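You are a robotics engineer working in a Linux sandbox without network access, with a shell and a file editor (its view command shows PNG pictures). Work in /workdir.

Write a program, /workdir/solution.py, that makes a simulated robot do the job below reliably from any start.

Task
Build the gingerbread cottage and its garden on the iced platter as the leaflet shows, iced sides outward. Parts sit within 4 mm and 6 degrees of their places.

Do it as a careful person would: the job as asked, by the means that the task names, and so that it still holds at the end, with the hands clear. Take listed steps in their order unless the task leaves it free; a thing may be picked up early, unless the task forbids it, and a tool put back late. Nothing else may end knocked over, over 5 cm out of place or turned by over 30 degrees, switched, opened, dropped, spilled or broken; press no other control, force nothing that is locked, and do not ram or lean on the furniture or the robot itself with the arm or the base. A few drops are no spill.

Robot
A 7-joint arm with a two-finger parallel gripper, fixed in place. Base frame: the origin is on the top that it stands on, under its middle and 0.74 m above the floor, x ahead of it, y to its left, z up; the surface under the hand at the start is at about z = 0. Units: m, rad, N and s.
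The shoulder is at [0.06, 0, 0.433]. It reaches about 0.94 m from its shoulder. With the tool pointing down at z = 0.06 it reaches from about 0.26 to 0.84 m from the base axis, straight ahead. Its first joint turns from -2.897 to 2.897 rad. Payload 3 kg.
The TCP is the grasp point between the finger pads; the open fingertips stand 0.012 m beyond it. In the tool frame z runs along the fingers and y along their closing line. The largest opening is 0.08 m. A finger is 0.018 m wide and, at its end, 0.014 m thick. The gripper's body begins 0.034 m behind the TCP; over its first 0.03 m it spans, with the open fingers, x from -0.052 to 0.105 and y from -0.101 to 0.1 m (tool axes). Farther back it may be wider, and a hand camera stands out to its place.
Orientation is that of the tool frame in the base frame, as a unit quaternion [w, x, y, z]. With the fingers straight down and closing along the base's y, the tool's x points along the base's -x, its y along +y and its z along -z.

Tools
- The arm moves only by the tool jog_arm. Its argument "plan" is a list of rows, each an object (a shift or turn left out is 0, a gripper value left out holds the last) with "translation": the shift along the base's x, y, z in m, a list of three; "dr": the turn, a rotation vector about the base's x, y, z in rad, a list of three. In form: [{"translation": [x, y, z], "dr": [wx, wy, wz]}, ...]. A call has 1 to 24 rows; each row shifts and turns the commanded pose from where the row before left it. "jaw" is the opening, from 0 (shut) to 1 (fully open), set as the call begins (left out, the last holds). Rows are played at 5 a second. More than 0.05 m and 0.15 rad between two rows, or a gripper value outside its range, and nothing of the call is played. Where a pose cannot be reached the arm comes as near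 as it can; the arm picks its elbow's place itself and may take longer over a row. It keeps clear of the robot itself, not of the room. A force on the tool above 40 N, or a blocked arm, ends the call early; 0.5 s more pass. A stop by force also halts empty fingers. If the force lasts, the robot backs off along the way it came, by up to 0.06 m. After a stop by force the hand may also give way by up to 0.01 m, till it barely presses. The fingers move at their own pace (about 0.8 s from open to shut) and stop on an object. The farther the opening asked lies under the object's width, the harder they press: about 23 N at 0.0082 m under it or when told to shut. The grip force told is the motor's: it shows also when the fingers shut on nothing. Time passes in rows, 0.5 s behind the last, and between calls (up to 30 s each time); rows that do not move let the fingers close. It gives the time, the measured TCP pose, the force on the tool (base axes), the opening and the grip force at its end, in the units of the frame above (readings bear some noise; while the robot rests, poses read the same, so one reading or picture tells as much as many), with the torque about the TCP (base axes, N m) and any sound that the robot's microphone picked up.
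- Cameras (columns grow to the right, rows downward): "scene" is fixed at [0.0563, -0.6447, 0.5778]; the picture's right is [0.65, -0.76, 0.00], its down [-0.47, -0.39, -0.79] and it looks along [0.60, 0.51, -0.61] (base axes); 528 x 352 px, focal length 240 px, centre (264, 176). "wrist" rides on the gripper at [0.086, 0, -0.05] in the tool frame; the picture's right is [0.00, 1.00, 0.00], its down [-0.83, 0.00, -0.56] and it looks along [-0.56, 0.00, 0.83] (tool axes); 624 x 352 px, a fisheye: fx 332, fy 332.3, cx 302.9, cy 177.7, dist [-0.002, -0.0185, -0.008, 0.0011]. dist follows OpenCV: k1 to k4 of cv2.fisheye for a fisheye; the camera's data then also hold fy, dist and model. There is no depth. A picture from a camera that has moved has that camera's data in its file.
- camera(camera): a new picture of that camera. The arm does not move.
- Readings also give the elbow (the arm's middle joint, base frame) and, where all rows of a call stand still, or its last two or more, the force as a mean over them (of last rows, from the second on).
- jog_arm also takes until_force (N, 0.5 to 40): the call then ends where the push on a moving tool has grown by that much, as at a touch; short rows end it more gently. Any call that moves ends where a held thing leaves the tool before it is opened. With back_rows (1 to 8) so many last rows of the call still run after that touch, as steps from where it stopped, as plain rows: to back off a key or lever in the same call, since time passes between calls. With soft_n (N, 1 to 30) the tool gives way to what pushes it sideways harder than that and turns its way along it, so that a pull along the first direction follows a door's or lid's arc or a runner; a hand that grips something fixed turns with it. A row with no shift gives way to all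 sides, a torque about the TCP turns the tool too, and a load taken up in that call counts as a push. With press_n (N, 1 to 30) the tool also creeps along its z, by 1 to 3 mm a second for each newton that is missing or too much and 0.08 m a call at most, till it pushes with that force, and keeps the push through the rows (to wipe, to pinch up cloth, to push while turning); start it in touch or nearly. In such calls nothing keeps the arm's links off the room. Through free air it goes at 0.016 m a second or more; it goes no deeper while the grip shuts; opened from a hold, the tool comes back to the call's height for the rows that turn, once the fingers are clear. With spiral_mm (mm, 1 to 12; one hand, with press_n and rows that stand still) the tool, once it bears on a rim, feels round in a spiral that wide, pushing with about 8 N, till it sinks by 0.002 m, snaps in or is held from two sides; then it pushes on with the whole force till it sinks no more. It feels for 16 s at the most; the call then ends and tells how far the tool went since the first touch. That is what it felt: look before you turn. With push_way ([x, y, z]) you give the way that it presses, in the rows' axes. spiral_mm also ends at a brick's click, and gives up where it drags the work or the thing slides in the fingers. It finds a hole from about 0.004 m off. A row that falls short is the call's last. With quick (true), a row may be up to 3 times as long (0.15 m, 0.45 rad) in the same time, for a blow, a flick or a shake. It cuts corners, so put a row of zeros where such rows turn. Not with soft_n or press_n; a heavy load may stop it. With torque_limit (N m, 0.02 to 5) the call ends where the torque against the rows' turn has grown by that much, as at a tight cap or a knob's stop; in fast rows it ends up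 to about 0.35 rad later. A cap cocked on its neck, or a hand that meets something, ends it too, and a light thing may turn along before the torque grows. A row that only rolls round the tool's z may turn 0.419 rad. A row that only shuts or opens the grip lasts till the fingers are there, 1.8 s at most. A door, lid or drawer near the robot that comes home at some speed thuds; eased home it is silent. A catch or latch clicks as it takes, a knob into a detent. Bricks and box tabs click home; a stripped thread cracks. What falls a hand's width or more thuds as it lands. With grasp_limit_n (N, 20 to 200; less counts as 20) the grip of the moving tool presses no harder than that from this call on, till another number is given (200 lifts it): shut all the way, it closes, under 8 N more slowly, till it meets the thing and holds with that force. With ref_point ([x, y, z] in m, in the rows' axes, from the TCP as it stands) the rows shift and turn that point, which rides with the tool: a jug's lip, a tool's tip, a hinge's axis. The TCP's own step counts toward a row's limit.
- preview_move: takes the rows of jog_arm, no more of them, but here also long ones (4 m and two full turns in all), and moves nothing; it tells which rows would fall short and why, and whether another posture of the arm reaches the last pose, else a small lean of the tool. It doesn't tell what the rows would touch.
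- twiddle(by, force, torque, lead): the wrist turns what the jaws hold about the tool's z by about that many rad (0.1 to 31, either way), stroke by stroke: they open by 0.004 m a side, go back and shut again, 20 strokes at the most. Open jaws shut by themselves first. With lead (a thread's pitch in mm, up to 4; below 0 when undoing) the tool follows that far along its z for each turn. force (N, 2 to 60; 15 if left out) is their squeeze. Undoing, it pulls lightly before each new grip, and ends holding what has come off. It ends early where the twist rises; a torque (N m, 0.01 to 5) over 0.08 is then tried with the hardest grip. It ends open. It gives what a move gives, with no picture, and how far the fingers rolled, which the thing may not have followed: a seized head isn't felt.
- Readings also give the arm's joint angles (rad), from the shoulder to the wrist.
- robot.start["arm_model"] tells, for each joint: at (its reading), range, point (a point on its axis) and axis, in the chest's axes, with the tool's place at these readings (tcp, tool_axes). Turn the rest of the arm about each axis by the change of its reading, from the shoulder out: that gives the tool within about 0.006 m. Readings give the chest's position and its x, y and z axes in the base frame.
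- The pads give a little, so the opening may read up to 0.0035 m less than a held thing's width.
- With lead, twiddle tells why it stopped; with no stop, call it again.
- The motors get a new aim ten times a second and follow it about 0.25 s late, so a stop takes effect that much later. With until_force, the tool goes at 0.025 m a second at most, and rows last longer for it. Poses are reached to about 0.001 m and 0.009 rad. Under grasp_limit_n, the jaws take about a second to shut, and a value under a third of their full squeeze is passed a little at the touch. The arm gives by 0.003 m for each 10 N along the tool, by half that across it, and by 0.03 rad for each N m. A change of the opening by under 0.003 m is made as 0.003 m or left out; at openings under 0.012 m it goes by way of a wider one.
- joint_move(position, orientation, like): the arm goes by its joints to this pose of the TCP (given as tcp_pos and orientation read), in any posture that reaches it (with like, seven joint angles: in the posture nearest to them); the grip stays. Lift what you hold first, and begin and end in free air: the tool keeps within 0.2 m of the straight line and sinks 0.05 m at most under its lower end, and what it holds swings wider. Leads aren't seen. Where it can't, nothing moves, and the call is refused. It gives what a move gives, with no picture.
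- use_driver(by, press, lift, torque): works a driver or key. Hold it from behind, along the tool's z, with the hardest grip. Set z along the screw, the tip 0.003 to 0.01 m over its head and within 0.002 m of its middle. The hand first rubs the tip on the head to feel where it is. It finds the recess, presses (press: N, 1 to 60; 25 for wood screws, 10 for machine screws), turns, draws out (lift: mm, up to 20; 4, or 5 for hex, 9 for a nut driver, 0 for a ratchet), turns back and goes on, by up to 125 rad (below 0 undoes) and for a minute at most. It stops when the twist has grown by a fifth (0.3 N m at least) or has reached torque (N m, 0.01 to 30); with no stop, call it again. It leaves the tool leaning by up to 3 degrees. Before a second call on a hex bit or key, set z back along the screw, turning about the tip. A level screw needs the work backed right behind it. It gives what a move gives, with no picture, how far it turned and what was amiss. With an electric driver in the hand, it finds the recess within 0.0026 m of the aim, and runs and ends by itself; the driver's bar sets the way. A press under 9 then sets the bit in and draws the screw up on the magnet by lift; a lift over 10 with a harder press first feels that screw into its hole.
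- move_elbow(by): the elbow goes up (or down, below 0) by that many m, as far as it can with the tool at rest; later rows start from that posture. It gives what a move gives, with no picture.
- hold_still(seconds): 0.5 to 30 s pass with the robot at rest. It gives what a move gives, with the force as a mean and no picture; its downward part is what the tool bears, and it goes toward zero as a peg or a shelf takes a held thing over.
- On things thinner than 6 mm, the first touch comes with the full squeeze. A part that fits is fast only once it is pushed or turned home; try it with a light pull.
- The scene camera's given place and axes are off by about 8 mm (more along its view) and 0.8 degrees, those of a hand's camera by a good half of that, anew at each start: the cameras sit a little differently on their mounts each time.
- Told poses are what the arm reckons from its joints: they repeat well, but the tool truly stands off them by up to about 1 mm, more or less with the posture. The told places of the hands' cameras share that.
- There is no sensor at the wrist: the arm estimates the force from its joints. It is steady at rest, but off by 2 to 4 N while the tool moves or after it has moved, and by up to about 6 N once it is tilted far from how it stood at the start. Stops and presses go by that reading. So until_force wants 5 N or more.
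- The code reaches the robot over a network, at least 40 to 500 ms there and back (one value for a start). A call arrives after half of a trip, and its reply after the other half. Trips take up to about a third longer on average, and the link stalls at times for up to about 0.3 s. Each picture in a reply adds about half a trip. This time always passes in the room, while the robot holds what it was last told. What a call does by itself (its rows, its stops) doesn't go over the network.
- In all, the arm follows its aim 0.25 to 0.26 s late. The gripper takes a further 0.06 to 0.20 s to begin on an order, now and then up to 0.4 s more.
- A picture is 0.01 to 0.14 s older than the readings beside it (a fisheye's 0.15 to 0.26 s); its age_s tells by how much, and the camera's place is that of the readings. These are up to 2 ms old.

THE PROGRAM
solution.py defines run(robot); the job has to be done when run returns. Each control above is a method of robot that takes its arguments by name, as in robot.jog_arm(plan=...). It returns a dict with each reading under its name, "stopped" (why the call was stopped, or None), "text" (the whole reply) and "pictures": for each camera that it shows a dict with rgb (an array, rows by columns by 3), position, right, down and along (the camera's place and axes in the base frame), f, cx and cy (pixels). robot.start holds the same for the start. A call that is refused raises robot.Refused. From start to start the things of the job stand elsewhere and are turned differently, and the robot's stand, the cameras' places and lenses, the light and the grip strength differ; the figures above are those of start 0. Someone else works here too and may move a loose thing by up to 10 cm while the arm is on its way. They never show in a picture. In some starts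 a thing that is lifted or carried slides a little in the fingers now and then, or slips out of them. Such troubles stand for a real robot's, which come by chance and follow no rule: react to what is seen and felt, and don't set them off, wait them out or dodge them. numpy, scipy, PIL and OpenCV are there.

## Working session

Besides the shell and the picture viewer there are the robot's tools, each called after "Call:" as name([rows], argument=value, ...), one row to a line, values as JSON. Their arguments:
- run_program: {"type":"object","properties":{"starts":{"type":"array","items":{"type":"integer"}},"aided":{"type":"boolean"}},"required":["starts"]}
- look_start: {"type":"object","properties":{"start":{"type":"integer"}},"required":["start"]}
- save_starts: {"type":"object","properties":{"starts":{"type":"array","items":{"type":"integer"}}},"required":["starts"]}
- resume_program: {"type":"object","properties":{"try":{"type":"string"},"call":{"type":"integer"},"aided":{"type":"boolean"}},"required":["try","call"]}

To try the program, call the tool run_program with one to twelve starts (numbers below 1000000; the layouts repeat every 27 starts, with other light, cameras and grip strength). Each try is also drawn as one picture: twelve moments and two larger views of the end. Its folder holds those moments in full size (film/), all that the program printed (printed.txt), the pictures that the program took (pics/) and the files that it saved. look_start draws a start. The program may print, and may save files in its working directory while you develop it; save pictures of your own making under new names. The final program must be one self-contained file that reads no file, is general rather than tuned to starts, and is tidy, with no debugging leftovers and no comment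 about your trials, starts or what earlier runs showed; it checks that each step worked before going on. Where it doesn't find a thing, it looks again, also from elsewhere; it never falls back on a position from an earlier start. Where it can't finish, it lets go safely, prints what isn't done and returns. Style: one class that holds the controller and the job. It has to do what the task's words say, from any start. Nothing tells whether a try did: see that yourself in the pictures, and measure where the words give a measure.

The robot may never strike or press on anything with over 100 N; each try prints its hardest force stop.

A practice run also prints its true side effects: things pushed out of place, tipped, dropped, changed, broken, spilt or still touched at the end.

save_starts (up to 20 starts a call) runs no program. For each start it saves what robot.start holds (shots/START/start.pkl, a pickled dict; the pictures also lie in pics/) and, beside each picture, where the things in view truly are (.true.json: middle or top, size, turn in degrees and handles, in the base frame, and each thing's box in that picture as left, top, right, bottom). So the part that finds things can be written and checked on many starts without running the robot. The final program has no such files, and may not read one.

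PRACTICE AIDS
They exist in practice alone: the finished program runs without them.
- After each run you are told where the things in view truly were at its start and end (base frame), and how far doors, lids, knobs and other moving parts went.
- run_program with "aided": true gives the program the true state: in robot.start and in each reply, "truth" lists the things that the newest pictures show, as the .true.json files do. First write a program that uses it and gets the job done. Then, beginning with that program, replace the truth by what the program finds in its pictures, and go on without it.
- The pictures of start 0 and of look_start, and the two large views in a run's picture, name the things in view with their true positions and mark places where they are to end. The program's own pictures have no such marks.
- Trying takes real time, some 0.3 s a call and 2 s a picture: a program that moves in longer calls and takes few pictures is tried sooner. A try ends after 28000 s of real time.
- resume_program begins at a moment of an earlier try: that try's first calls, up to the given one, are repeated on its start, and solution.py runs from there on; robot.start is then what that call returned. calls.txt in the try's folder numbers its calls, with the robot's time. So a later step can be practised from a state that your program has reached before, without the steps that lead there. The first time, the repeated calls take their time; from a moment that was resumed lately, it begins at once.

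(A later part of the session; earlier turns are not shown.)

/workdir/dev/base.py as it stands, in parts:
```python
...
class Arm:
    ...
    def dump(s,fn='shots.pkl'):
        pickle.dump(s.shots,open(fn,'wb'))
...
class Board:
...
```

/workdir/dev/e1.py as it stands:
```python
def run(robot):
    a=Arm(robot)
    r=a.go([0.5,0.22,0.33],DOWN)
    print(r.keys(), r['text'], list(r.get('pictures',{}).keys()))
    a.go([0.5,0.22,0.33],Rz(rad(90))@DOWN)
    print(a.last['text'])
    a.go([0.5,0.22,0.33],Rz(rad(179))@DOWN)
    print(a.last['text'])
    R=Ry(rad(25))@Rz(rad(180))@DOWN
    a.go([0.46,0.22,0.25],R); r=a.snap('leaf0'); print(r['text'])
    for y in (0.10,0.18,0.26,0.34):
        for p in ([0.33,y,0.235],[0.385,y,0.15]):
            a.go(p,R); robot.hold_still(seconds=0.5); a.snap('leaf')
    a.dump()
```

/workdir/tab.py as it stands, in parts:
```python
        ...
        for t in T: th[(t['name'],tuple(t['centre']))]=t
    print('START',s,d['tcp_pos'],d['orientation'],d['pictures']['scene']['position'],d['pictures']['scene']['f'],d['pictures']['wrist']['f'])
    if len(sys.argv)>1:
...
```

Call:
run_program(starts=[4], aided=true)

```text
start 4: the program ran to its end; ended at 178 s after 153 calls; force stops 0; side effects: none; picture: runs/005_start4/film.png
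truly, at the start (base frame, m): gingerbread door gable middle [0.293, -0.294, 0.071], turned 45.0 degrees; gingerbread heart gable middle [0.237, -0.237, 0.071], turned 45.0 degrees; gingerbread wall middle [0.675, 0.081, 0.045], turned 45.0 degrees; gingerbread wall middle [0.732, 0.025, 0.045], turned 45.0 degrees; gingerbread roof middle [0.353, -0.354, 0.053], turned 45.0 degrees; gingerbread roof middle [0.41, -0.41, 0.053], turned 45.0 degrees; striped candy stick middle [0.615, -0.212, 0.027], turned 134.0 degrees; forked gingerbread tree middle [0.587, 0.113, 0.056], turned 45.0 degrees; arched gingerbread tree middle [0.661, 0.187, 0.056], turned 45.0 degrees; gingerbread fence middle [0.76, -0.06, 0.031], turned 45.0 degrees; gingerbread fence middle [0.834, 0.014, 0.031], turned 45.0 degrees; yellow flower lollipop middle [0.753, 0.159, 0.046], turned 45.0 degrees; pink flower lollipop middle [0.81, 0.102, 0.046], turned 45.0 degrees; iced platter middle [0.498, -0.096, 0.025], turned 45.0 degrees; green pastry board middle [0.527, -0.124, 0.014], turned 45.0 degrees; gingerbread cottage leaflet middle [0.333, 0.111, 0.133], turned 45.0 degrees
truly, at the end (base frame, m): gingerbread door gable middle [0.293, -0.294, 0.071], turned 45.0 degrees; gingerbread heart gable middle [0.237, -0.237, 0.071], turned 45.0 degrees; gingerbread wall middle [0.675, 0.081, 0.045], turned 45.0 degrees; gingerbread wall middle [0.732, 0.025, 0.045], turned 45.0 degrees; gingerbread roof middle [0.353, -0.354, 0.053], turned 45.0 degrees; gingerbread roof middle [0.41, -0.41, 0.053], turned 45.0 degrees; striped candy stick middle [0.615, -0.212, 0.027], turned 134.0 degrees; forked gingerbread tree middle [0.587, 0.113, 0.056], turned 45.0 degrees; arched gingerbread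 tree middle [0.661, 0.187, 0.056], turned 45.0 degrees; gingerbread fence middle [0.76, -0.06, 0.031], turned 45.0 degrees; gingerbread fence middle [0.834, 0.014, 0.031], turned 45.0 degrees; yellow flower lollipop middle [0.753, 0.159, 0.046], turned 45.0 degrees; pink flower lollipop middle [0.81, 0.102, 0.046], turned 45.0 degrees; gingerbread cottage leaflet middle [0.333, 0.111, 0.133], turned 45.0 degrees; iced platter middle [0.498, -0.096, 0.025], turned 45.0 degrees; green pastry board middle [0.527, -0.124, 0.014], turned 45.0 degrees
.524 -0.207  0.086] [ 0.0003 -0.0001  0.0002] [-0.663, 0.693, 0.208, 2.044, -0.04, 0.763, -2.803]
plat [ 0.602 -0.101  0.086] [ 0.0004  0.     -0.0002] [-0.48, 0.773, 0.255, 1.901, -0.003, 0.801, -2.62]
stick [ 0.609 -0.207  0.093] [-0.      0.0001 -0.0003] [-0.489, 0.717, 0.113, 2.014, -0.187, 0.414, -2.588]
stick [ 0.602 -0.226  0.099] [0.0005 0.0005 0.0004] [-0.55, 0.698, 0.147, 2.054, 0.506, 0.34, -1.7]
stick [ 0.606 -0.204  0.1  ] [-0.0006  0.0005  0.0001] [0.045, 0.726, -0.316, 2.119, 0.539, 0.194, 0.084]
heart [ 0.196 -0.197  0.173] [0.     0.0009 0.0001] [1.422, 0.047, -2.255, 2.944, 2.761, 0.143, -2.796]
heart [ 0.187 -0.237  0.177] [ 0.0069  0.0297 -0.0013] [1.965, 0.042, -2.789, 2.953, 2.412, 0.136, -2.658]
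door [ 0.273 -0.274  0.195] [ 0.0074  0.0297 -0.0019] [1.902, -0.374, -2.433, 2.492, 2.258, -0.564, -1.583]
door [ 0.259 -0.328  0.188] [ 0.0065  0.0302 -0.0016] [0.965, -0.712, -1.833, 2.519, 2.004, -0.51, -3.332]
door [ 0.293 -0.342  0.188] [-0.0192  0.0416 -0.0025] [1.011, -0.75, -1.873, 2.443, 2.105, -0.546, -3.609]
door [ 0.327 -0.328  0.188] [-0.0524  0.0289 -0.003 ] [1.007, -0.766, -1.866, 2.445, 2.087, -0.559, -3.611]
heart [ 0.256 -0.257  0.195] [-0.0524  0.0297 -0.0033] [0.316, -0.342, -1.29, 2.941, 1.946, -0.045, -3.398]
roof [ 0.439 -0.44   0.136] [-0.0518  0.0288 -0.0026] [-0.223, 0.668, -0.682, 2.164, 1.026, 0.742, -2.075]
roof [ 0.391 -0.429  0.142] [-0.0526  0.0289 -0.0032] [0.093, 0.723, -0.803, 2.374, 1.461, 0.288, -0.798]
wall [0.646 0.052 0.146] [-0.0527  0.0288 -0.0037] [1.292, 0.983, -1.009, 2.15, 0.937, 0.675, 0.829]
wall [0.636 0.07  0.146] [-0.0525  0.0285 -0.003 ] [1.335, 1.059, -1.084, 2.082, 0.953, 0.916, 1.358]
wall [ 0.721 -0.015  0.146] [-0.0523  0.0284 -0.0037] [0.956, 0.946, -0.86, 2.005, 0.953, 0.506, 0.15]
tree [0.611 0.109 0.156] [-0.0529  0.0281 -0.0031] [1.4, 0.81, -0.935, 2.304, 0.948, 0.443, 0.386]
tree [0.644 0.117 0.167] [-0.053   0.0281 -0.0036] [1.023, 0.606, -0.585, 2.302, 0.888, 0.12, -0.562]
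tree [0.591 0.162 0.149] [-0.0524  0.0276 -0.0033] [1.529, 1.21, -1.218, 2.028, 1.154, 1.288, 2.065]
wall [0.659 0.097 0.152] [-0.0762  0.0476 -0.0017] [1.377, 1.723, -1.532, 1.85, 1.564, 1.878, 2.068]
fence [ 0.741 -0.055  0.114] [-0.0762  0.05   -0.002 ] [1.162, 1.44, -1.192, 1.899, 1.408, 0.963, 0.935]
fence [ 0.753 -0.086  0.108] [-0.0768  0.0499 -0.0018] [1.025, 1.307, -1.091, 1.93, 1.649, 0.841, -0.4]
lolli [0.719 0.108 0.154] [-0.076   0.0496 -0.0017] [1.442, 1.391, -1.262, 1.895, 1.283, 1.066, 1.248]
```

```bash
cd /workdir; cat > dev/mont.py <<'E'
import pickle,cv2,numpy as np,sys
def bright(im):
    c=im.astype(np.float32); k=np.percentile(c,99.5)
    return (255*np.clip(c/k,0,1)**0.75).astype(np.uint8)
def mont(ims,cols=3,fn='/workdir/v.png',k=1,labels=None):
    ims=[np.ascontiguousarray(cv2.resize(i,None,fx=k,fy=k,interpolation=cv2.INTER_CUBIC)) for i in ims]
    h=max(i.shape[0] for i in ims); w=max(i.shape[1] for i in ims)
    ims=[np.pad(i,((0,h-i.shape[0]),(0,w-i.shape[1]),(0,0))) for i in ims]
    if labels:
        for i,l in zip(ims,labels): cv2.putText(i,str(l),(5,20),0,0.6,(0,255,255),2)
    while len(ims)%cols: ims.append(np.zeros_like(ims[0]))
    cv2.imwrite(fn,np.vstack([np.hstack(ims[i:i+cols]) for i in range(0,len(ims),cols)])[:,:,::-1])
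if __name__=='__main__':
    S=pickle.load(open(sys.argv[1],'rb')); idx=eval(sys.argv[2]); 
    cols=int(sys.argv[3]) if len(sys.argv)>3 else 3; k=float(sys.argv[4]) if len(sys.argv)>4 else 1
    mont([bright(list(S[i][1]['pictures'].values())[0]['rgb'][::-1,::-1]) for i in idx],cols,k=k,labels=[f'{i} {S[i][0]}' for i in idx],fn=sys.argv[5] if len(sys.argv)>5 else '/workdir/v.png')
E
python3 dev/mont.py runs/005_start4/shots.pkl "[0,1,2,6,7,8,9,10,11,12,13,14]" 3 1 v.png; python3 dev/mont.py runs/005_start4/shots.pkl "[15,17,18,19,21,22,23,25,26,27,28,30]" 3 1 v2.png
```

```text
(no output)
```

View /workdir/v.png

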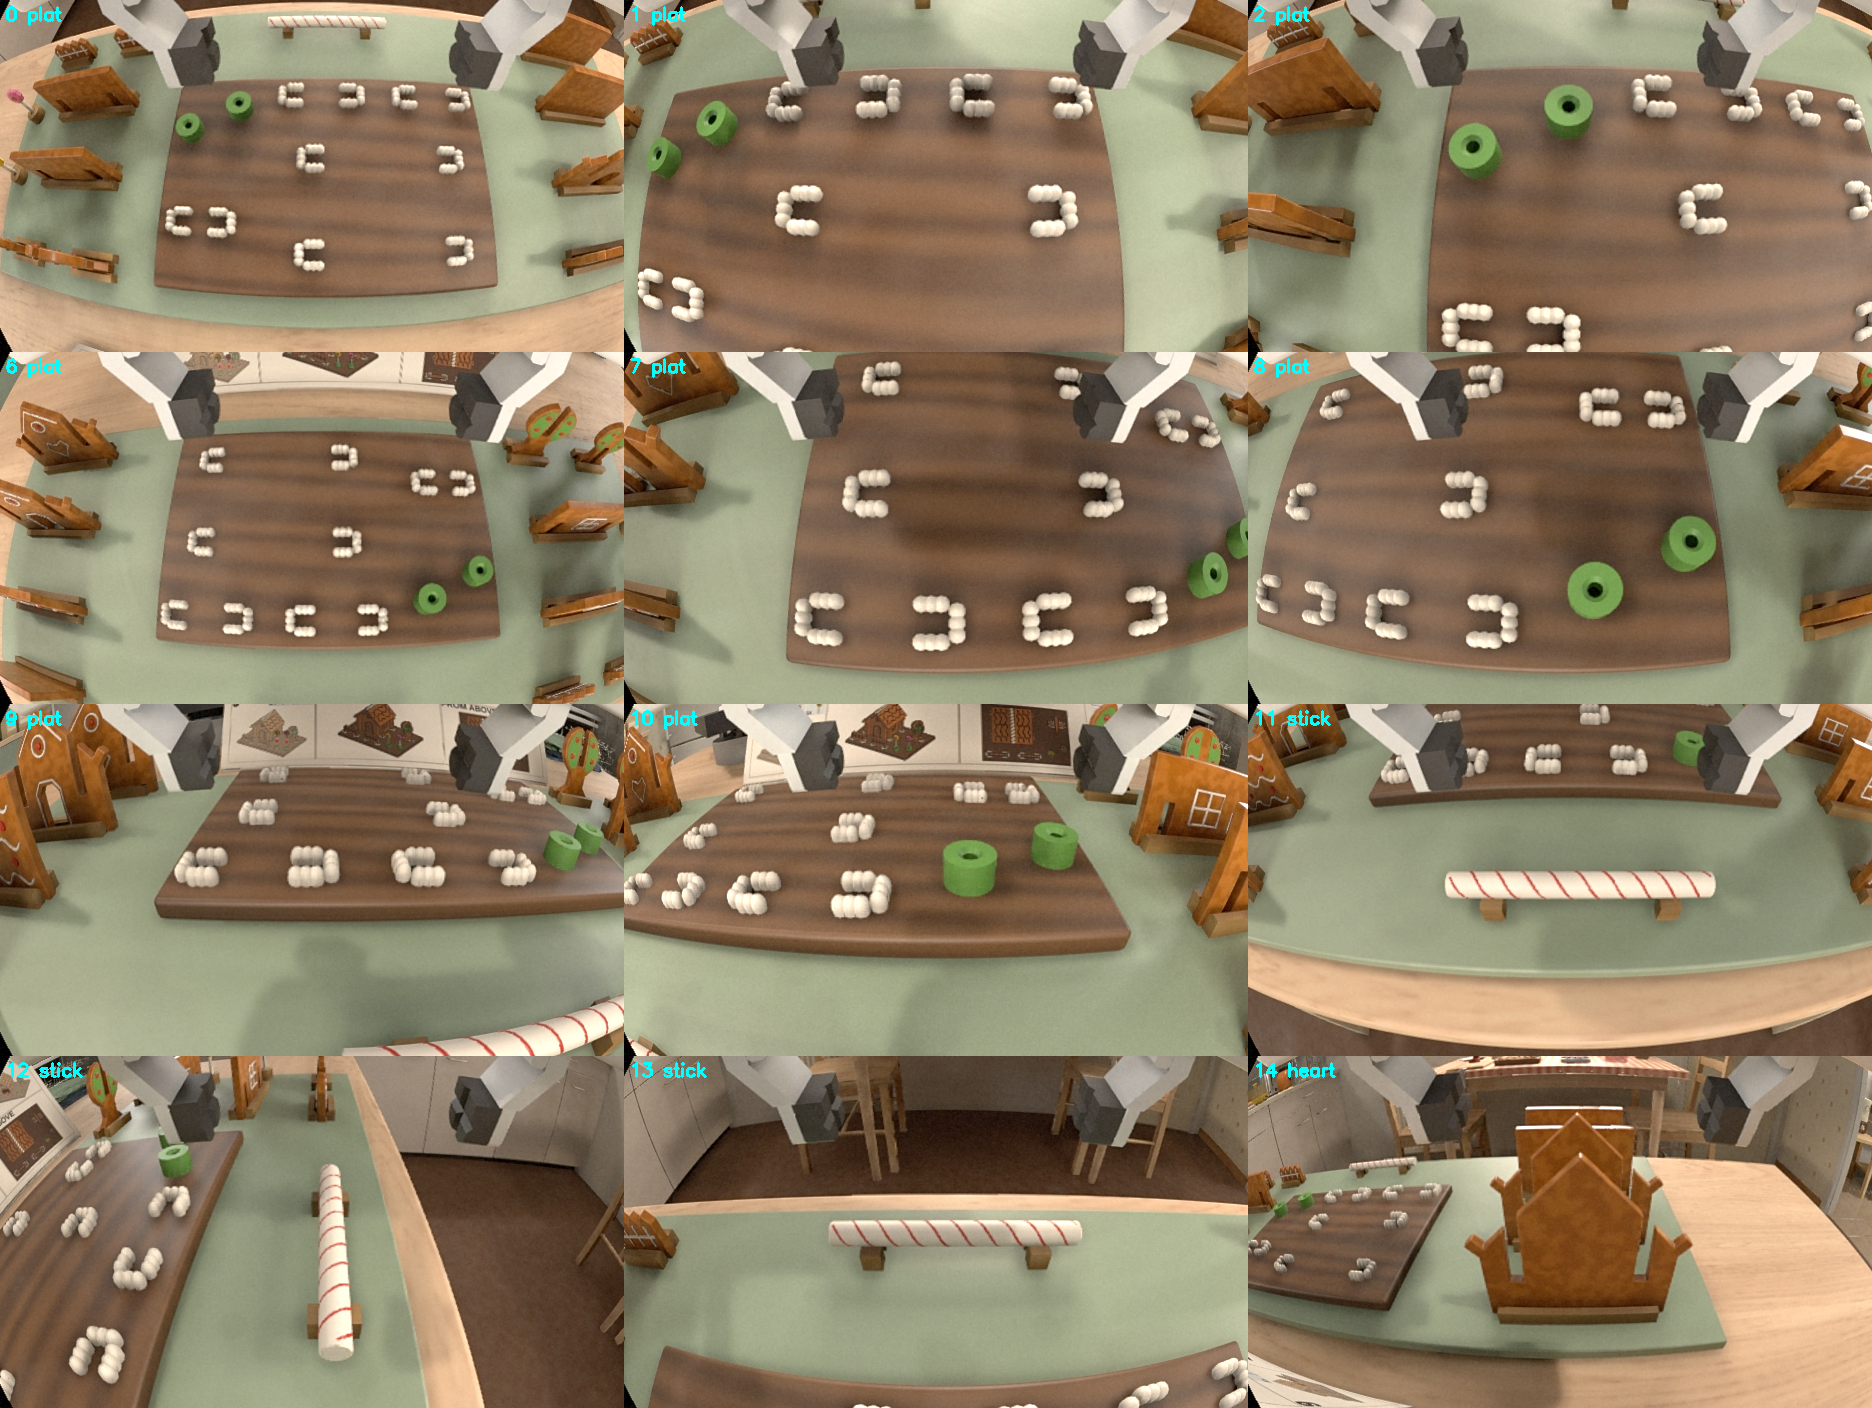

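View /workdir/v2.png

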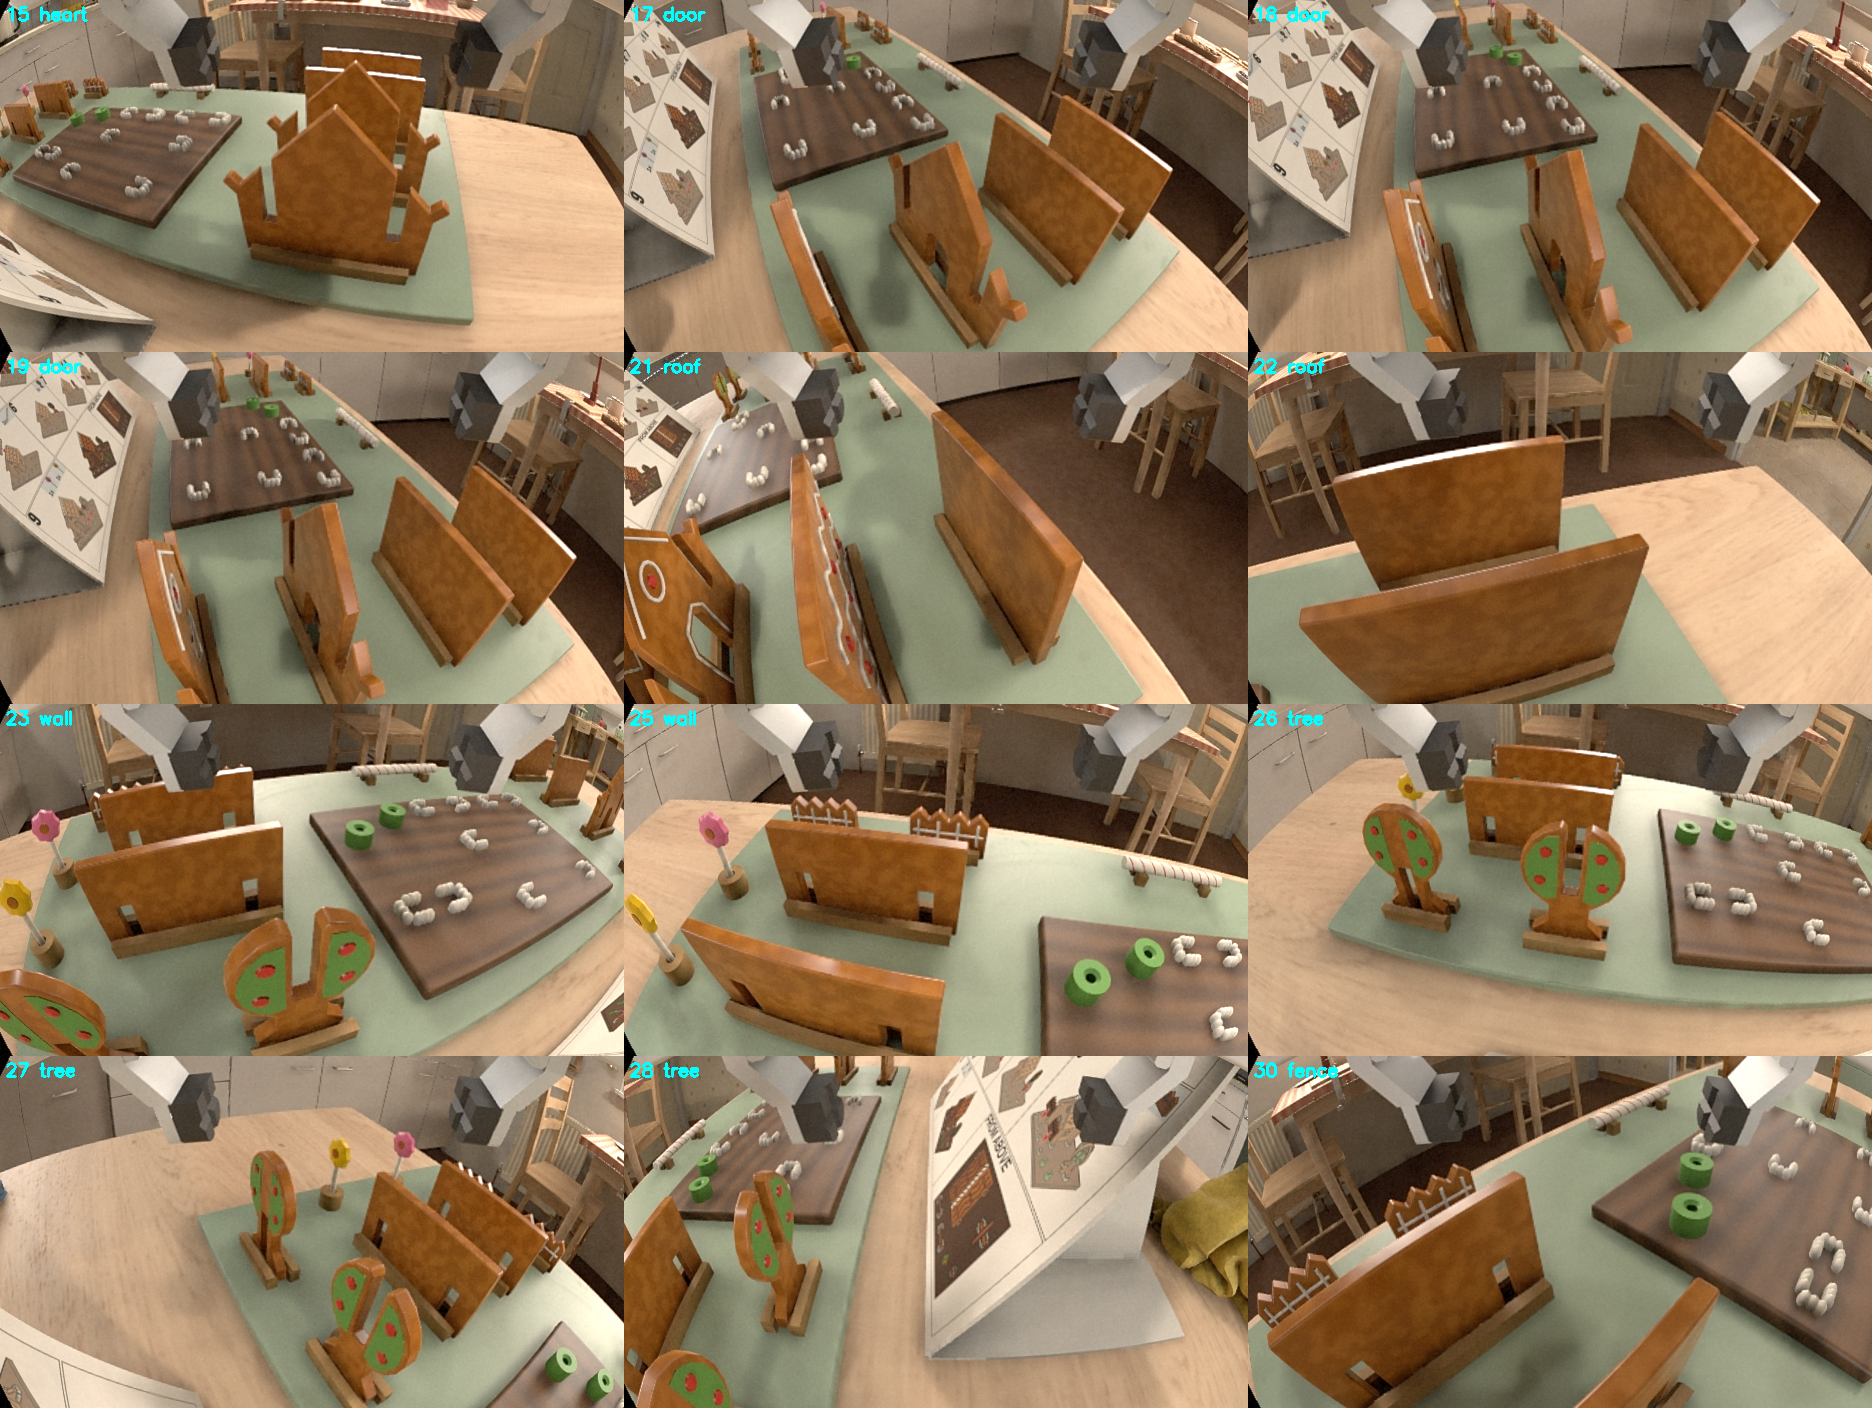

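```bash
cd /workdir; cat > dev/cam.py <<'E'
import numpy as np,cv2,pickle
from scipy.spatial.transform import Rotation as Rot
from scipy.optimize import least_squares
from base import *
class Cam:
    def __init__(s,pic,d=np.zeros(6),k=np.zeros(3)):
        s.pic=pic; s.rgb=pic['rgb']
        R=np.array([pic['right'],pic['down'],pic['along']]).T
        u,_,v=np.linalg.svd(R); R=u@v
        s.p=np.array(pic['position'])+R@d[:3]; s.R=R@Rot.from_rotvec(d[3:]).as_matrix()
        s.f=np.array([pic['f'],pic.get('fy',pic['f'])])+k[0]; s.c=np.array([pic['cx'],pic['cy']])+k[1:3]
        s.k=pic.get('dist')
    def proj(s,X):
        q=(np.asarray(X)-s.p)@s.R
        if s.k is None: return q[...,:2]/q[...,2:]*s.f+s.c
        r=np.hypot(q[...,0],q[...,1]); th=np.arctan2(r,q[...,2]); t2=th*th
        td=th*(1+t2*(s.k[0]+t2*(s.k[1]+t2*(s.k[2]+t2*s.k[3]))))
        return q[...,:2]*(td/np.maximum(r,1e-12))[...,None]*s.f+s.c
    def ray(s,uv):
        m=(np.asarray(uv,float)-s.c)/s.f
        if s.k is None:
            d=np.concatenate([m,np.ones_like(m[...,:1])],-1); return (d/np.linalg.norm(d,axis=-1,keepdims=True))@s.R.T
        td=np.linalg.norm(m,axis=-1); th=td.copy()
        for _ in range(12):
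            t2=th*th; th=td/(1+t2*(s.k[0]+t2*(s.k[1]+t2*(s.k[2]+t2*s.k[3]))))
        d=np.concatenate([m*(np.sin(th)/np.maximum(td,1e-12))[...,None],np.cos(th)[...,None]],-1)
        return d@s.R.T
    def onz(s,uv,z):
        d=s.ray(uv); return s.p+d*((z-s.p[2])/d[...,2])[...,None]
    def sample(s,X):
        uv=s.proj(X).astype(np.float32)
        return cv2.remap(s.rgb,uv[...,0],uv[...,1],cv2.INTER_CUBIC)
def grid(o,ex,ey,xr,yr,res):
    xs=np.arange(xr[0],xr[1],res)+res/2; ys=np.arange(yr[1],yr[0],-res)-res/2
    return np.asarray(o)+xs[None,:,None]*np.asarray(ex)+ys[:,None,None]*np.asarray(ey)
def ticks(im,xr,yr,res,step=10):
    im=np.ascontiguousarray(im); ov=im.copy()
    for x in range(int(np.ceil(xr[0]/step))*step,int(xr[1])+1,step):
        u=int(round((x-xr[0])/res-0.5)); cv2.line(ov,(u,0),(u,im.shape[0]),(0,255,255),1)
    for y in range(int(np.ceil(yr[0]/step))*step,int(yr[1])+1,step):
        v=int(round((yr[1]-y)/res-0.5)); cv2.line(ov,(0,v),(im.shape[1],v),(0,255,255),1)
    im=cv2.addWeighted(im,0.7,ov,0.3,0)
    for x in range(int(np.ceil(xr[0]/step))*step,int(xr[1])+1,step):
        cv2.putText(im,str(x),(int((x-xr[0])/res)-10,im.shape[0]-4),0,0.4,(0,0,255),1)
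    for y in range(int(np.ceil(yr[0]/step))*step,int(yr[1])+1,step):
        cv2.putText(im,str(y),(2,int((yr[1]-y)/res)+4),0,0.4,(0,0,255),1)
    return im
E
cat > dev/ba0.py <<'E'
from cam import *
from mont import *
import json
S=pickle.load(open('/workdir/runs/005_start4/shots.pkl','rb'))
pics=[r['pictures']['wrist'] for n,r in S]
B=Board(json.load(open('/workdir/shots/4/pics/000_scene.true.json')))
B.o=np.array([0.42+0.285,-0.42+0.285,0])/np.sqrt(2); print(B.o)
def blobs(rgb):
    f=rgb.astype(np.float32); w=f.min(2); t=np.percentile(w,99.5)
    m=(w>0.42*t)&(w>0.66*f.max(2))
    n,L,st,c=cv2.connectedComponentsWithStats(cv2.morphologyEx(m.astype(np.uint8),cv2.MORPH_CLOSE,np.ones((3,3))))
    return [(c[i],st[i]) for i in range(1,n) if 100<st[i,4]<2500]
for i in (0,3,6):
    C=Cam(pics[i]); 
    P=np.array([(C.onz(c,0.028)-B.o)@B.R*1000 for c,s in blobs(C.rgb)])
    P=P[(abs(P[:,0])<95)&(abs(P[:,1])<140)]
    print(i,np.round(P[np.lexsort((P[:,1],np.round(P[:,0]/20)))][:,:2],1).tolist())
E
cd dev; python3 ba0.py
```

```text
[ 0.49851028 -0.09545942  0.        ]
0 [[-64.7, -108.7], [-64.8, 6.7], [-42.8, 71.5], [-42.5, 108.8], [9.7, -108.8], [9.5, 6.4], [68.0, -73.9], [68.3, -28.7], [68.2, 23.8]]
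3 [[-56.1, -104.8], [-56.3, 10.5], [-33.7, 75.5], [-34.0, 113.4], [18.1, -105.0], [18.2, 10.6], [76.9, -122.5], [76.5, -69.8], [76.7, -25.1], [77.0, 28.4]]
6 [[-59.3, -95.7], [-59.5, 19.1], [-36.9, 85.0], [-37.2, 122.2], [15.1, -95.8], [14.9, 19.5], [73.5, -113.3], [73.4, -60.4], [73.4, -15.7], [73.4, 36.9]]
```

```bash
cd /workdir/dev; cat > ba1.py <<'E'
exec(open('ba0.py').read().split('for i in (0,3,6)')[0])
X0=np.array([(-60,-102.5),(-60,12.5),(-38,78),(-38,115),(13,-102.5),(13,12.5),(72,-119.5),(72,-67),(72,-22),(72,30.5)])
X0=np.c_[X0,np.full(10,28.)]
BL=[blobs(p['rgb']) for p in pics]
d=np.zeros(6); X=X0.copy()
for gate,views in ((25,[0,3,6]),(8,range(9)),(4,range(len(pics))),(2,range(len(pics)))):
    obs=[]
    for i in views:
        C=Cam(pics[i],d); uv=C.proj(B.o+X@B.R.T/1000)
        for j in range(10):
            if not BL[i]: continue
            k=np.argmin([np.linalg.norm(c-uv[j]) for c,s in BL[i]]); c,st=BL[i][k]
            if np.linalg.norm(c-uv[j])<gate and st[0]>1 and st[1]>1 and st[0]+st[2]<623 and st[1]+st[3]<351 and c[1]<250: obs.append((i,j,c))
    def res(x):
        W=B.o+x[9:].reshape(-1,3)@B.R.T/1000; Cs={i:Cam(pics[i],x[:6]/1000,x[6:9]) for i in views}
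        return np.concatenate([Cs[i].proj(W[j])-c for i,j,c in obs]+[x[:3]/20,x[3:6]/30,x[6:9]*(10 if gate>3 else 0.01),(x[9:]-X0.ravel())/30])
    s=least_squares(res,np.r_[d*1000,0,0,0,X.ravel()],loss='soft_l1',f_scale=0.5)
    d=s.x[:6]/1000; X=s.x[9:].reshape(-1,3); print(len(obs),np.round(s.x[:9],2),np.median(abs(s.fun[:2*len(obs)])))
print(np.round(X,2))
pickle.dump((d,s.x[6:9]),open('cal4.pkl','wb'))
E
python3 ba1.py
```

```text
[ 0.49851028 -0.09545942  0.        ]
24 [ 4.45  3.04 -0.4   1.53  7.08  1.84  0.   -0.    0.  ] 0.09235702236640009
49 [ 4.89  3.42 -4.78  4.11  5.74  2.01  0.   -0.    0.  ] 0.1680323382230995
93 [ 5.62  2.52 -3.02  2.85  1.81  4.2   0.01  0.    0.  ] 0.32673742370349146
92 [ 5.65  2.5  -3.16 -1.34  0.    3.77  0.58 -0.55  1.47] 0.29826650098956975
[[ -63.8  -104.43   25.16]
 [ -63.12   13.31   26.  ]
 [ -39.75   79.34   26.62]
 [ -39.23  117.23   27.51]
 [  12.22 -104.82   25.21]
 [  12.5    13.32   25.09]
 [  72.23 -123.2    24.28]
 [  72.3   -68.93   24.97]
 [  72.5   -22.93   25.  ]
 [  72.39   31.15   24.89]]
```

```bash
cd /workdir/dev; cat > z1.py <<'E'
exec(open('ba0.py').read().split('for i in (0,3,6)')[0])
def cr(i,x,y,w=100,h=70): return bright(pics[i]['rgb'][::-1,::-1])[y:y+h,x:x+w]
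mont([cr(8,170,105),cr(8,195,235),cr(8,300,200),cr(10,190,155),cr(10,300,130),cr(12,45,260),cr(7,165,230),cr(9,265,130),cr(2,190,283)],3,k=6)
E
python3 z1.py
```

```text
[ 0.49851028 -0.09545942  0.        ]
```

View /workdir/v.png

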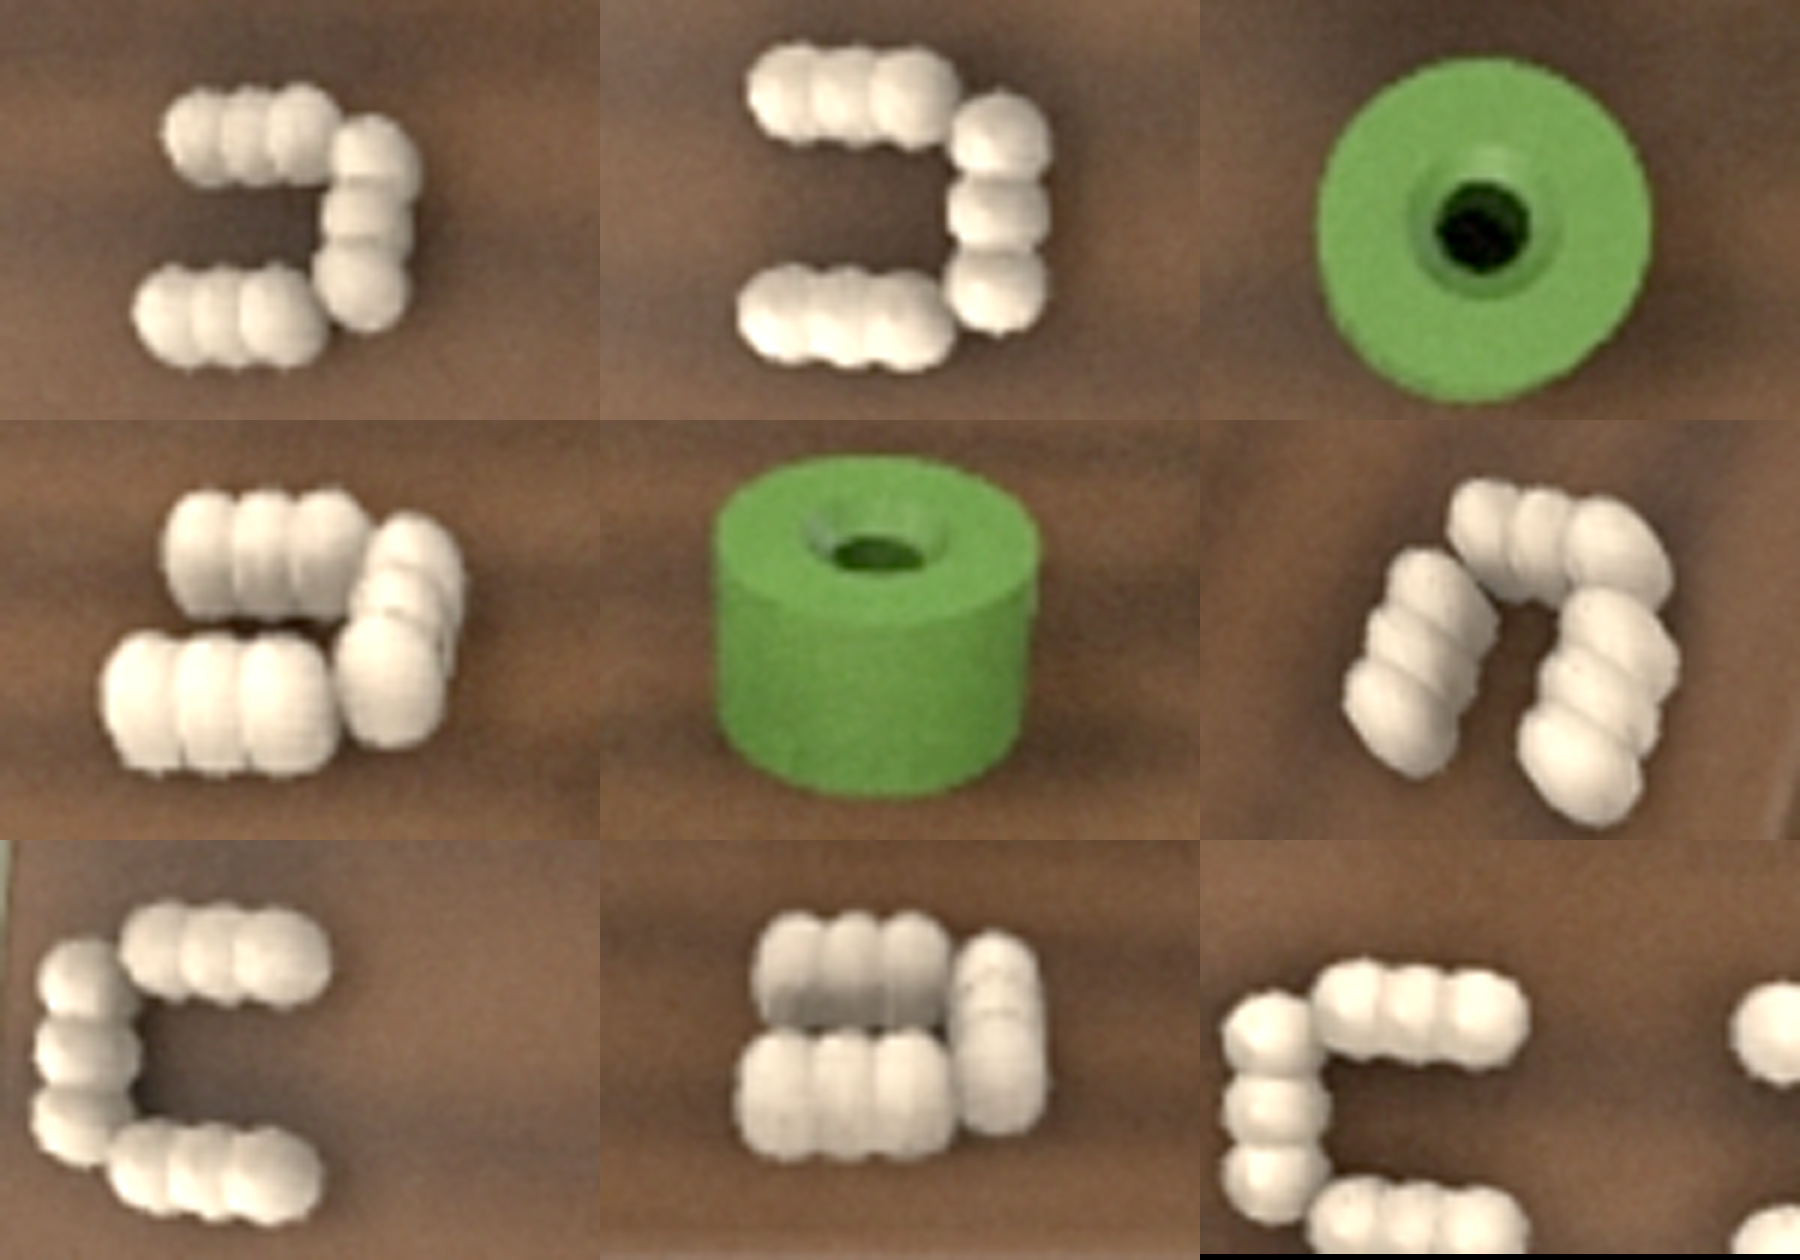

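```bash
cd /workdir/dev; cat > edge.py <<'E'
from cam import *
from scipy.ndimage import map_coordinates, gaussian_filter
def find_edges(F,uv,n,reach,minstep):
    """F falls along n at the edge. returns offsets, strengths"""
    t=np.arange(-reach-1,reach+1.01,0.5)
    P=uv[:,None]+t[None,:,None]*n[:,None]
    v=map_coordinates(F,[P[...,1],P[...,0]],order=1,mode='nearest')
    g=v[:,:-4]-v[:,4:]; t=t[2:-2]
    k=np.clip(g.argmax(1),1,len(t)-2); i=np.arange(len(k))
    a,b,c=g[i,k-1],g[i,k],g[i,k+1]
    ok=(b>=a)&(b>=c)&(b>minstep)
    off=t[k]+0.25*(a-c)/np.minimum(a-2*b+c,-1e-6)
    h,w=F.shape
    ok&=(uv[:,0]>3)&(uv[:,0]<w-4)&(uv[:,1]>3)&(uv[:,1]<h-4)
    return off,ok,b
ANG=np.linspace(0,2*np.pi,16,endpoint=False)
def bead_rim(cen,ax,eye):
    """silhouette points of ellipsoids (centres n x 3, semi-axes ax) from eye"""
    v=(eye-cen)/ax; D=np.linalg.norm(v,axis=1,keepdims=True); v=v/D
    a=np.cross(v,[1,0.1,0.05]); a/=np.linalg.norm(a,axis=1,keepdims=True); b=np.cross(v,a)
    ring=a[:,None]*np.cos(ANG)[:,None]+b[:,None]*np.sin(ANG)[:,None]
    return cen[:,None]+(v[:,None]/D[:,None]+ring*np.sqrt(1-1/D**2)[:,None])*ax
def hidden(P,cen,ax,eye,margin=1.0):
    d=(P[:,None]-eye)/ax; d=d/np.linalg.norm(d,axis=-1,keepdims=True); w=(cen-eye)/ax
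    return np.linalg.norm(np.cross(d,w[None]),axis=-1)<margin
E
cat > ba2.py <<'E'
exec(open('ba0.py').read().split('def blobs')[0])
from edge import *
d,k=pickle.load(open('cal4.pkl','rb'))
# pairs: x, ycentre, half length (centre of end beads)
pairs=np.array([(-63,-45.5,66),(12.3,-45.5,66),(-39.5,98,26),(72.3,-96,34),(72.3,4,34)])
shape=np.array([8,6.5,4.3,5,3.5,5.5,26.])  # side offset, first side bead, spacing, end spacing, r, h, zc
gum=np.array([70,78,48,118,11,38,22.])
def beads(pairs,sh):
    out=[]
    for x,y,L in pairs:
        for s in(-1,1):
            out.append([(x+e*sh[0],y+s*(L-sh[1]-k*sh[2]),sh[6]) for e in(-1,1) for k in range(3)]+[(x+k*sh[3],y+s*L,sh[6]) for k in(-1,0,1)])
    return np.array(out)
def unpack(x): return x[:6]/1000,x[6:9],x[9:24].reshape(5,3),x[24:31],x[31:38],x[38]
A2=np.linspace(0,2*np.pi,32,endpoint=False)
def model(x,i):
    d,k,pr,sh,gum,grow=unpack(x); C=Cam(pics[i],d,k); eye=(C.p-B.o)@B.R*1000
    cen=beads(pr,sh); ax=sh[[4,4,5]]
    P=bead_rim(cen.reshape(-1,3),ax,eye).reshape(-1,3)
    G=np.concatenate([np.c_[gum[2*j]+gum[4]*np.cos(A2),gum[2*j+1]+gum[4]*np.sin(A2),np.full(32,z)] for j in(0,1) for z in gum[5:7]])
    return C,eye,cen,ax,np.r_[P,G]
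W=lambda P:B.o+P@B.R.T/1000
x=np.r_[d*1000,k,pairs.ravel(),shape,gum,0]; x0=x.copy()
views=[0,1,2,3,4,5,6,7,8,9,10,12,14,15,17,21,23,25,26,28,30]
for reach in (4,3,2,1.5,1.5):
    obs=[]
    for i in views:
        C,eye,cen,ax,P=model(x,i); uv=C.proj(W(P)); nb=90*16
        ring=uv[:nb].reshape(90,16,2); t=np.roll(ring,-1,1)-np.roll(ring,1,1); n=np.stack([t[...,1],-t[...,0]],-1)
        n*=np.sign(((ring-ring.mean(1,keepdims=True))*n).sum(-1,keepdims=True)); n=n.reshape(-1,2)
        H=hidden(P[:nb],cen.reshape(-1,3),ax,eye,1.2); H[np.arange(nb),np.arange(nb)//16]=False
        vis=~H.any(1)&(P[:nb,2]>22.5)
        ring=uv[nb:].reshape(4,32,2); t=np.roll(ring,-1,1)-np.roll(ring,1,1); n2=np.stack([t[...,1],-t[...,0]],-1)
        n2*=np.sign(((ring-ring.mean(1,keepdims=True))*n2).sum(-1,keepdims=True))
        G=P[nb:].reshape(4,32,3); face=((eye-G)[...,:2]*np.c_[np.cos(A2),np.sin(A2)]).sum(-1)/np.linalg.norm(eye-G,axis=-1)
        vis2=np.array([face[0]<-0.05,face[1]>0.05,face[2]<-0.05,face[3]>0.05]).ravel()
        n=np.r_[n,n2.reshape(-1,2)]; n/=np.linalg.norm(n,axis=1,keepdims=True)
        f=gaussian_filter(C.rgb.astype(np.float32),(0.6,0.6,0)); f/=np.percentile(f,99.5)
        o1,ok1,_=find_edges(f[...,2],uv[:nb],n[:nb],reach,0.08); o2,ok2,_=find_edges(f[...,1]-f[...,0],uv[nb:],n[nb:],reach,0.04)
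        ok=np.r_[ok1&vis,ok2&vis2]&~((uv[:,1]>258)&(abs(uv[:,0]-310)>80))
        obs.append((i,np.flatnonzero(ok),(uv+np.r_[o1,o2][:,None]*n)[ok],n[ok]))
    def res(x):
        out=[]
        for i,idx,q,n in obs:
            C,eye,cen,ax,P=model(x,i); out.append(((C.proj(W(P[idx]))-q)*n).sum(1)+x[38]*(idx<1440))
        return np.concatenate(out+[(x-x0)/30])
    s=least_squares(res,x,loss='cauchy',f_scale=0.4,max_nfev=8); x=s.x
    print(len(s.fun),np.median(abs(s.fun)),np.round(x[:9],2))
for u in unpack(x): print(np.round(u,3))
j=0
for i,idx,q,n in obs:
    print(i,len(idx),round(np.median(abs(s.fun[j:j+len(idx)])),2),end='; '); j+=len(idx)
pickle.dump(unpack(x)[:2],open('cal4b.pkl','wb'))
E
time python3 ba2.py
```

```text
[ 0.49851028 -0.09545942  0.        ]
5652 0.32060318817165684 [ 5.070e+00  2.200e+00 -2.170e+00  2.500e-01  1.197e+01  4.760e+00
  1.000e-02  2.410e+00  9.400e-01]
4767 0.3016200036530219 [ 5.1   2.14 -2.07  0.49 13.76  4.67 -0.04  3.05  0.77]
4868 0.2735092940397486 [ 5.03  2.07 -2.    1.51 13.21  4.28  0.11  2.74  0.43]
4389 0.2485522887345515 [ 5.    2.01 -1.93  2.   12.16  3.89  0.23  2.33  0.23]
4424 0.24537548650008595 [ 4.97  1.99 -1.95  1.99 11.22  3.76  0.32  1.98  0.21]
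[ 0.005  0.002 -0.002  0.002  0.011  0.004]
[0.324 1.981 0.215]
[[-63.812 -45.696  66.066]
 [ 12.231 -45.781  66.111]
 [-40.362  99.164  26.056]
 [ 72.2   -95.838  34.156]
 [ 72.28    4.178  34.086]]
[ 8.097  6.524  4.295  5.101  3.588  5.458 24.28 ]
[ 60.509  73.996  40.28  116.403   9.848  36.367  20.891]
-0.232
0 409 0.21; 1 258 0.26; 2 249 0.19; 3 463 0.22; 4 241 0.19; 5 219 0.24; 6 493 0.24; 7 332 0.24; 8 267 0.17; 9 119 0.5; 10 211 0.32; 12 165 0.22; 14 247 0.21; 15 258 0.26; 17 67 0.62; 21 44 0.5; 23 100 0.79; 25 71 0.66; 26 103 0.53; 28 14 0.77; 30 55 0.72; 
real	0m14.670s
user	0m18.208s
sys	0m0.222s
```

```bash
cd /workdir/dev; python3 - <<'E'
s=open('ba2.py').read()
s=s.replace("C=Cam(pics[i],d,k); eye","C=Cam(pics[i],d+x[39+6*i:45+6*i]/1000,k); eye")
s=s.replace("x=np.r_[d*1000,k,pairs.ravel(),shape,gum,0]; x0=x.copy()","""x=np.r_[5,2,-2,2,11,3.8,0.3,2,0.2,-63.8,-45.7,66,12.2,-45.7,66,-40.3,99.2,26,72.2,-95.8,34,72.2,4.2,34,8.1,6.5,4.3,5.1,3.6,5.5,24.3,60.5,74,40.3,116.4,9.9,36.4,21,0,np.zeros(6*len(pics))]; x0=x.copy(); sig=np.r_[np.full(39,30),np.tile([2,2,2,3,3,3],len(pics))]
np.set_printoptions(suppress=True,linewidth=200)""")
s=s.replace("(x-x0)/30","(x-x0)/sig")
s=s.replace("    s=least_squares(res,x,loss='cauchy',f_scale=0.4,max_nfev=8); x=s.x","""    def jac(x):
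        r0=res(x); J=np.zeros((len(r0),len(x)))
        for a in range(45):
            y=x.copy()
            if a<39: y[a]+=1e-4; J[:,a]=(res(y)-r0)/1e-4
            else:
                y[a::6]+=1e-4; dr=(res(y)-r0)/1e-4; j=0
                for i,idx,q,n in obs: J[j:j+len(idx),a+6*i]=dr[j:j+len(idx)]; j+=len(idx)
        J[-len(x):]=np.diag(1/sig); return J
    for it in range(5):
        r=res(x); J=jac(x); w=1/np.sqrt(1+(r/0.4)**2); w[-len(x):]=3
        x=x-np.linalg.lstsq(J*w[:,None],r*w,rcond=None)[0]
    class s: fun=res(x)""")
s=s.replace("round(np.median(abs(s.fun[j:j+len(idx)])),2),end='; ')","round(np.median(abs(s.fun[j:j+len(idx)])),2),np.round(x[39+6*i:45+6*i],1))")
s=s.replace("pickle.dump(unpack(x)[:2],open('cal4b.pkl','wb'))","pickle.dump((unpack(x)[:2],x[39:].reshape(-1,6)/1000),open('cal4b.pkl','wb'))").replace("(4,3,2,1.5,1.5)","(4,3,3,2,2,2)")
open('ba3.py','w').write(s)
E
time python3 ba3.py
```

```text
[ 0.49851028 -0.09545942  0.        ]
5456 0.16008664766955377 [ 4.87  2.14 -2.78  3.33  6.13  2.06 -0.2   0.86 -0.37]
6204 0.1560304810133044 [ 4.86  2.2  -2.96  3.35  6.06  2.16 -0.04  0.83 -0.28]
5973 0.15618926842422629 [ 4.87  2.16 -2.94  3.27  5.85  2.16 -0.06  0.77 -0.3 ]
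6002 0.1548185609506828 [ 4.87  2.16 -2.94  3.21  5.95  2.15 -0.06  0.8  -0.29]
6007 0.15497946760816422 [ 4.87  2.16 -2.94  3.23  5.91  2.14 -0.07  0.79 -0.29]
6003 0.15498426406094995 [ 4.87  2.16 -2.94  3.22  5.91  2.15 -0.06  0.79 -0.29]
[ 0.005  0.002 -0.003  0.003  0.006  0.002]
[-0.064  0.791 -0.29 ]
[[-63.566 -45.813  66.223]
 [ 12.532 -45.849  66.216]
 [-40.411  99.321  26.102]
 [ 72.613 -95.949  34.168]
 [ 72.644   4.179  34.154]]
[ 8.114  6.53   4.303  5.111  3.547  5.53  25.163]
[ 59.589  74.28   39.617 117.27   11.009  36.355  22.416]
-0.118
0 493 0.15 [ 0.6  0.3 -0.   0.1  0.4 -0.2]
1 326 0.15 [ 0.3  0.4 -0.2  0.5  0.7  0.4]
2 319 0.14 [0.4 0.2 0.1 0.3 0.7 0.4]
3 560 0.14 [ 0.1 -0.1 -0.1 -0.1  0.2 -0.5]
4 275 0.16 [ 0.   0.1 -0.  -0.2  0.1  0.1]
5 282 0.14 [-0.1  0.3 -0.   0.   0.   0.6]
6 566 0.15 [ 0.8 -0.1 -0.3 -0.1  0.2  0.1]
7 374 0.14 [ 0.6 -0.2  0.2 -0.   0.   0. ]
8 326 0.13 [ 0.4 -0.2 -0.1 -0.3 -0.4  0.1]
9 214 0.17 [ 0.   0.4 -0.7 -0.3 -0.4 -1.5]
10 243 0.19 [ 0.1  0.4 -0.4 -0.7 -0.4 -1.6]
12 185 0.14 [-0.6  0.7 -0.3 -0.9  0.5 -0. ]
14 264 0.2 [-0.2  0.9  0.2 -0.7 -0.   0.3]
15 271 0.19 [-0.1  0.5  0.1 -0.6  0.1  0.4]
17 146 0.19 [-0.6  1.4 -0.1 -1.3 -0.5  0.3]
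21 47 0.18 [ 0.2  0.9 -0.1 -0.5  0.2  0.4]
23 256 0.19 [-0.4 -1.4  0.   1.5 -0.3  0. ]
25 141 0.17 [ 0.2 -1.   0.   0.5  0.1  0.8]
26 261 0.2 [ 0.1 -1.2  0.1  1.2  0.3  0.9]
28 80 0.25 [-1.1 -1.2  1.2  0.8 -1.3 -0.6]
30 137 0.22 [-0.9 -1.   0.4  1.  -0.2 -0.3]
real	0m14.401s
user	0m18.229s
sys	0m0.238s
```

```bash
cd /workdir/dev; cat > rect.py <<'E'
exec(open('ba0.py').read().split('def blobs')[0])
(d,k),dv=pickle.load(open('cal4b.pkl','rb'))
SH=np.array([0.45,0.83,1.65])
def rect(i,x,yc,yr,zr,res=0.2):
    C=Cam(pics[i],d+dv[i],k); C.rgb=bright(C.rgb)
    G=grid([x,yc,0],[0,1,0],[0,0,1],yr,(zr[0]+12,zr[1]+12),res)-SH
    return ticks(C.sample(B.o+G@B.R.T/1000),yr,zr,res)
if __name__=='__main__':
    mont([rect(14,-89,-285,(-80,80),(-5,125),0.18),rect(15,-89,-285,(-80,80),(-5,125),0.18),rect(23,-4,250,(-80,80),(-5,75),0.18),rect(25,76,250,(-80,80),(-5,75),0.18)],2)
    mont([rect(26,-89,210,(-35,35),(-5,95),0.14),rect(23,-89,210,(-35,35),(-5,95),0.14),rect(26,-89,315,(-35,35),(-5,95),0.14),rect(30,156,210,(-35,35),(-5,75),0.14),rect(23,78,360,(-35,35),(-5,75),0.14),rect(25,78,360,(-35,35),(-5,75),0.14)],3,fn='/workdir/v2.png')
E
python3 rect.py
```

```text
[ 0.49851028 -0.09545942  0.        ]
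```

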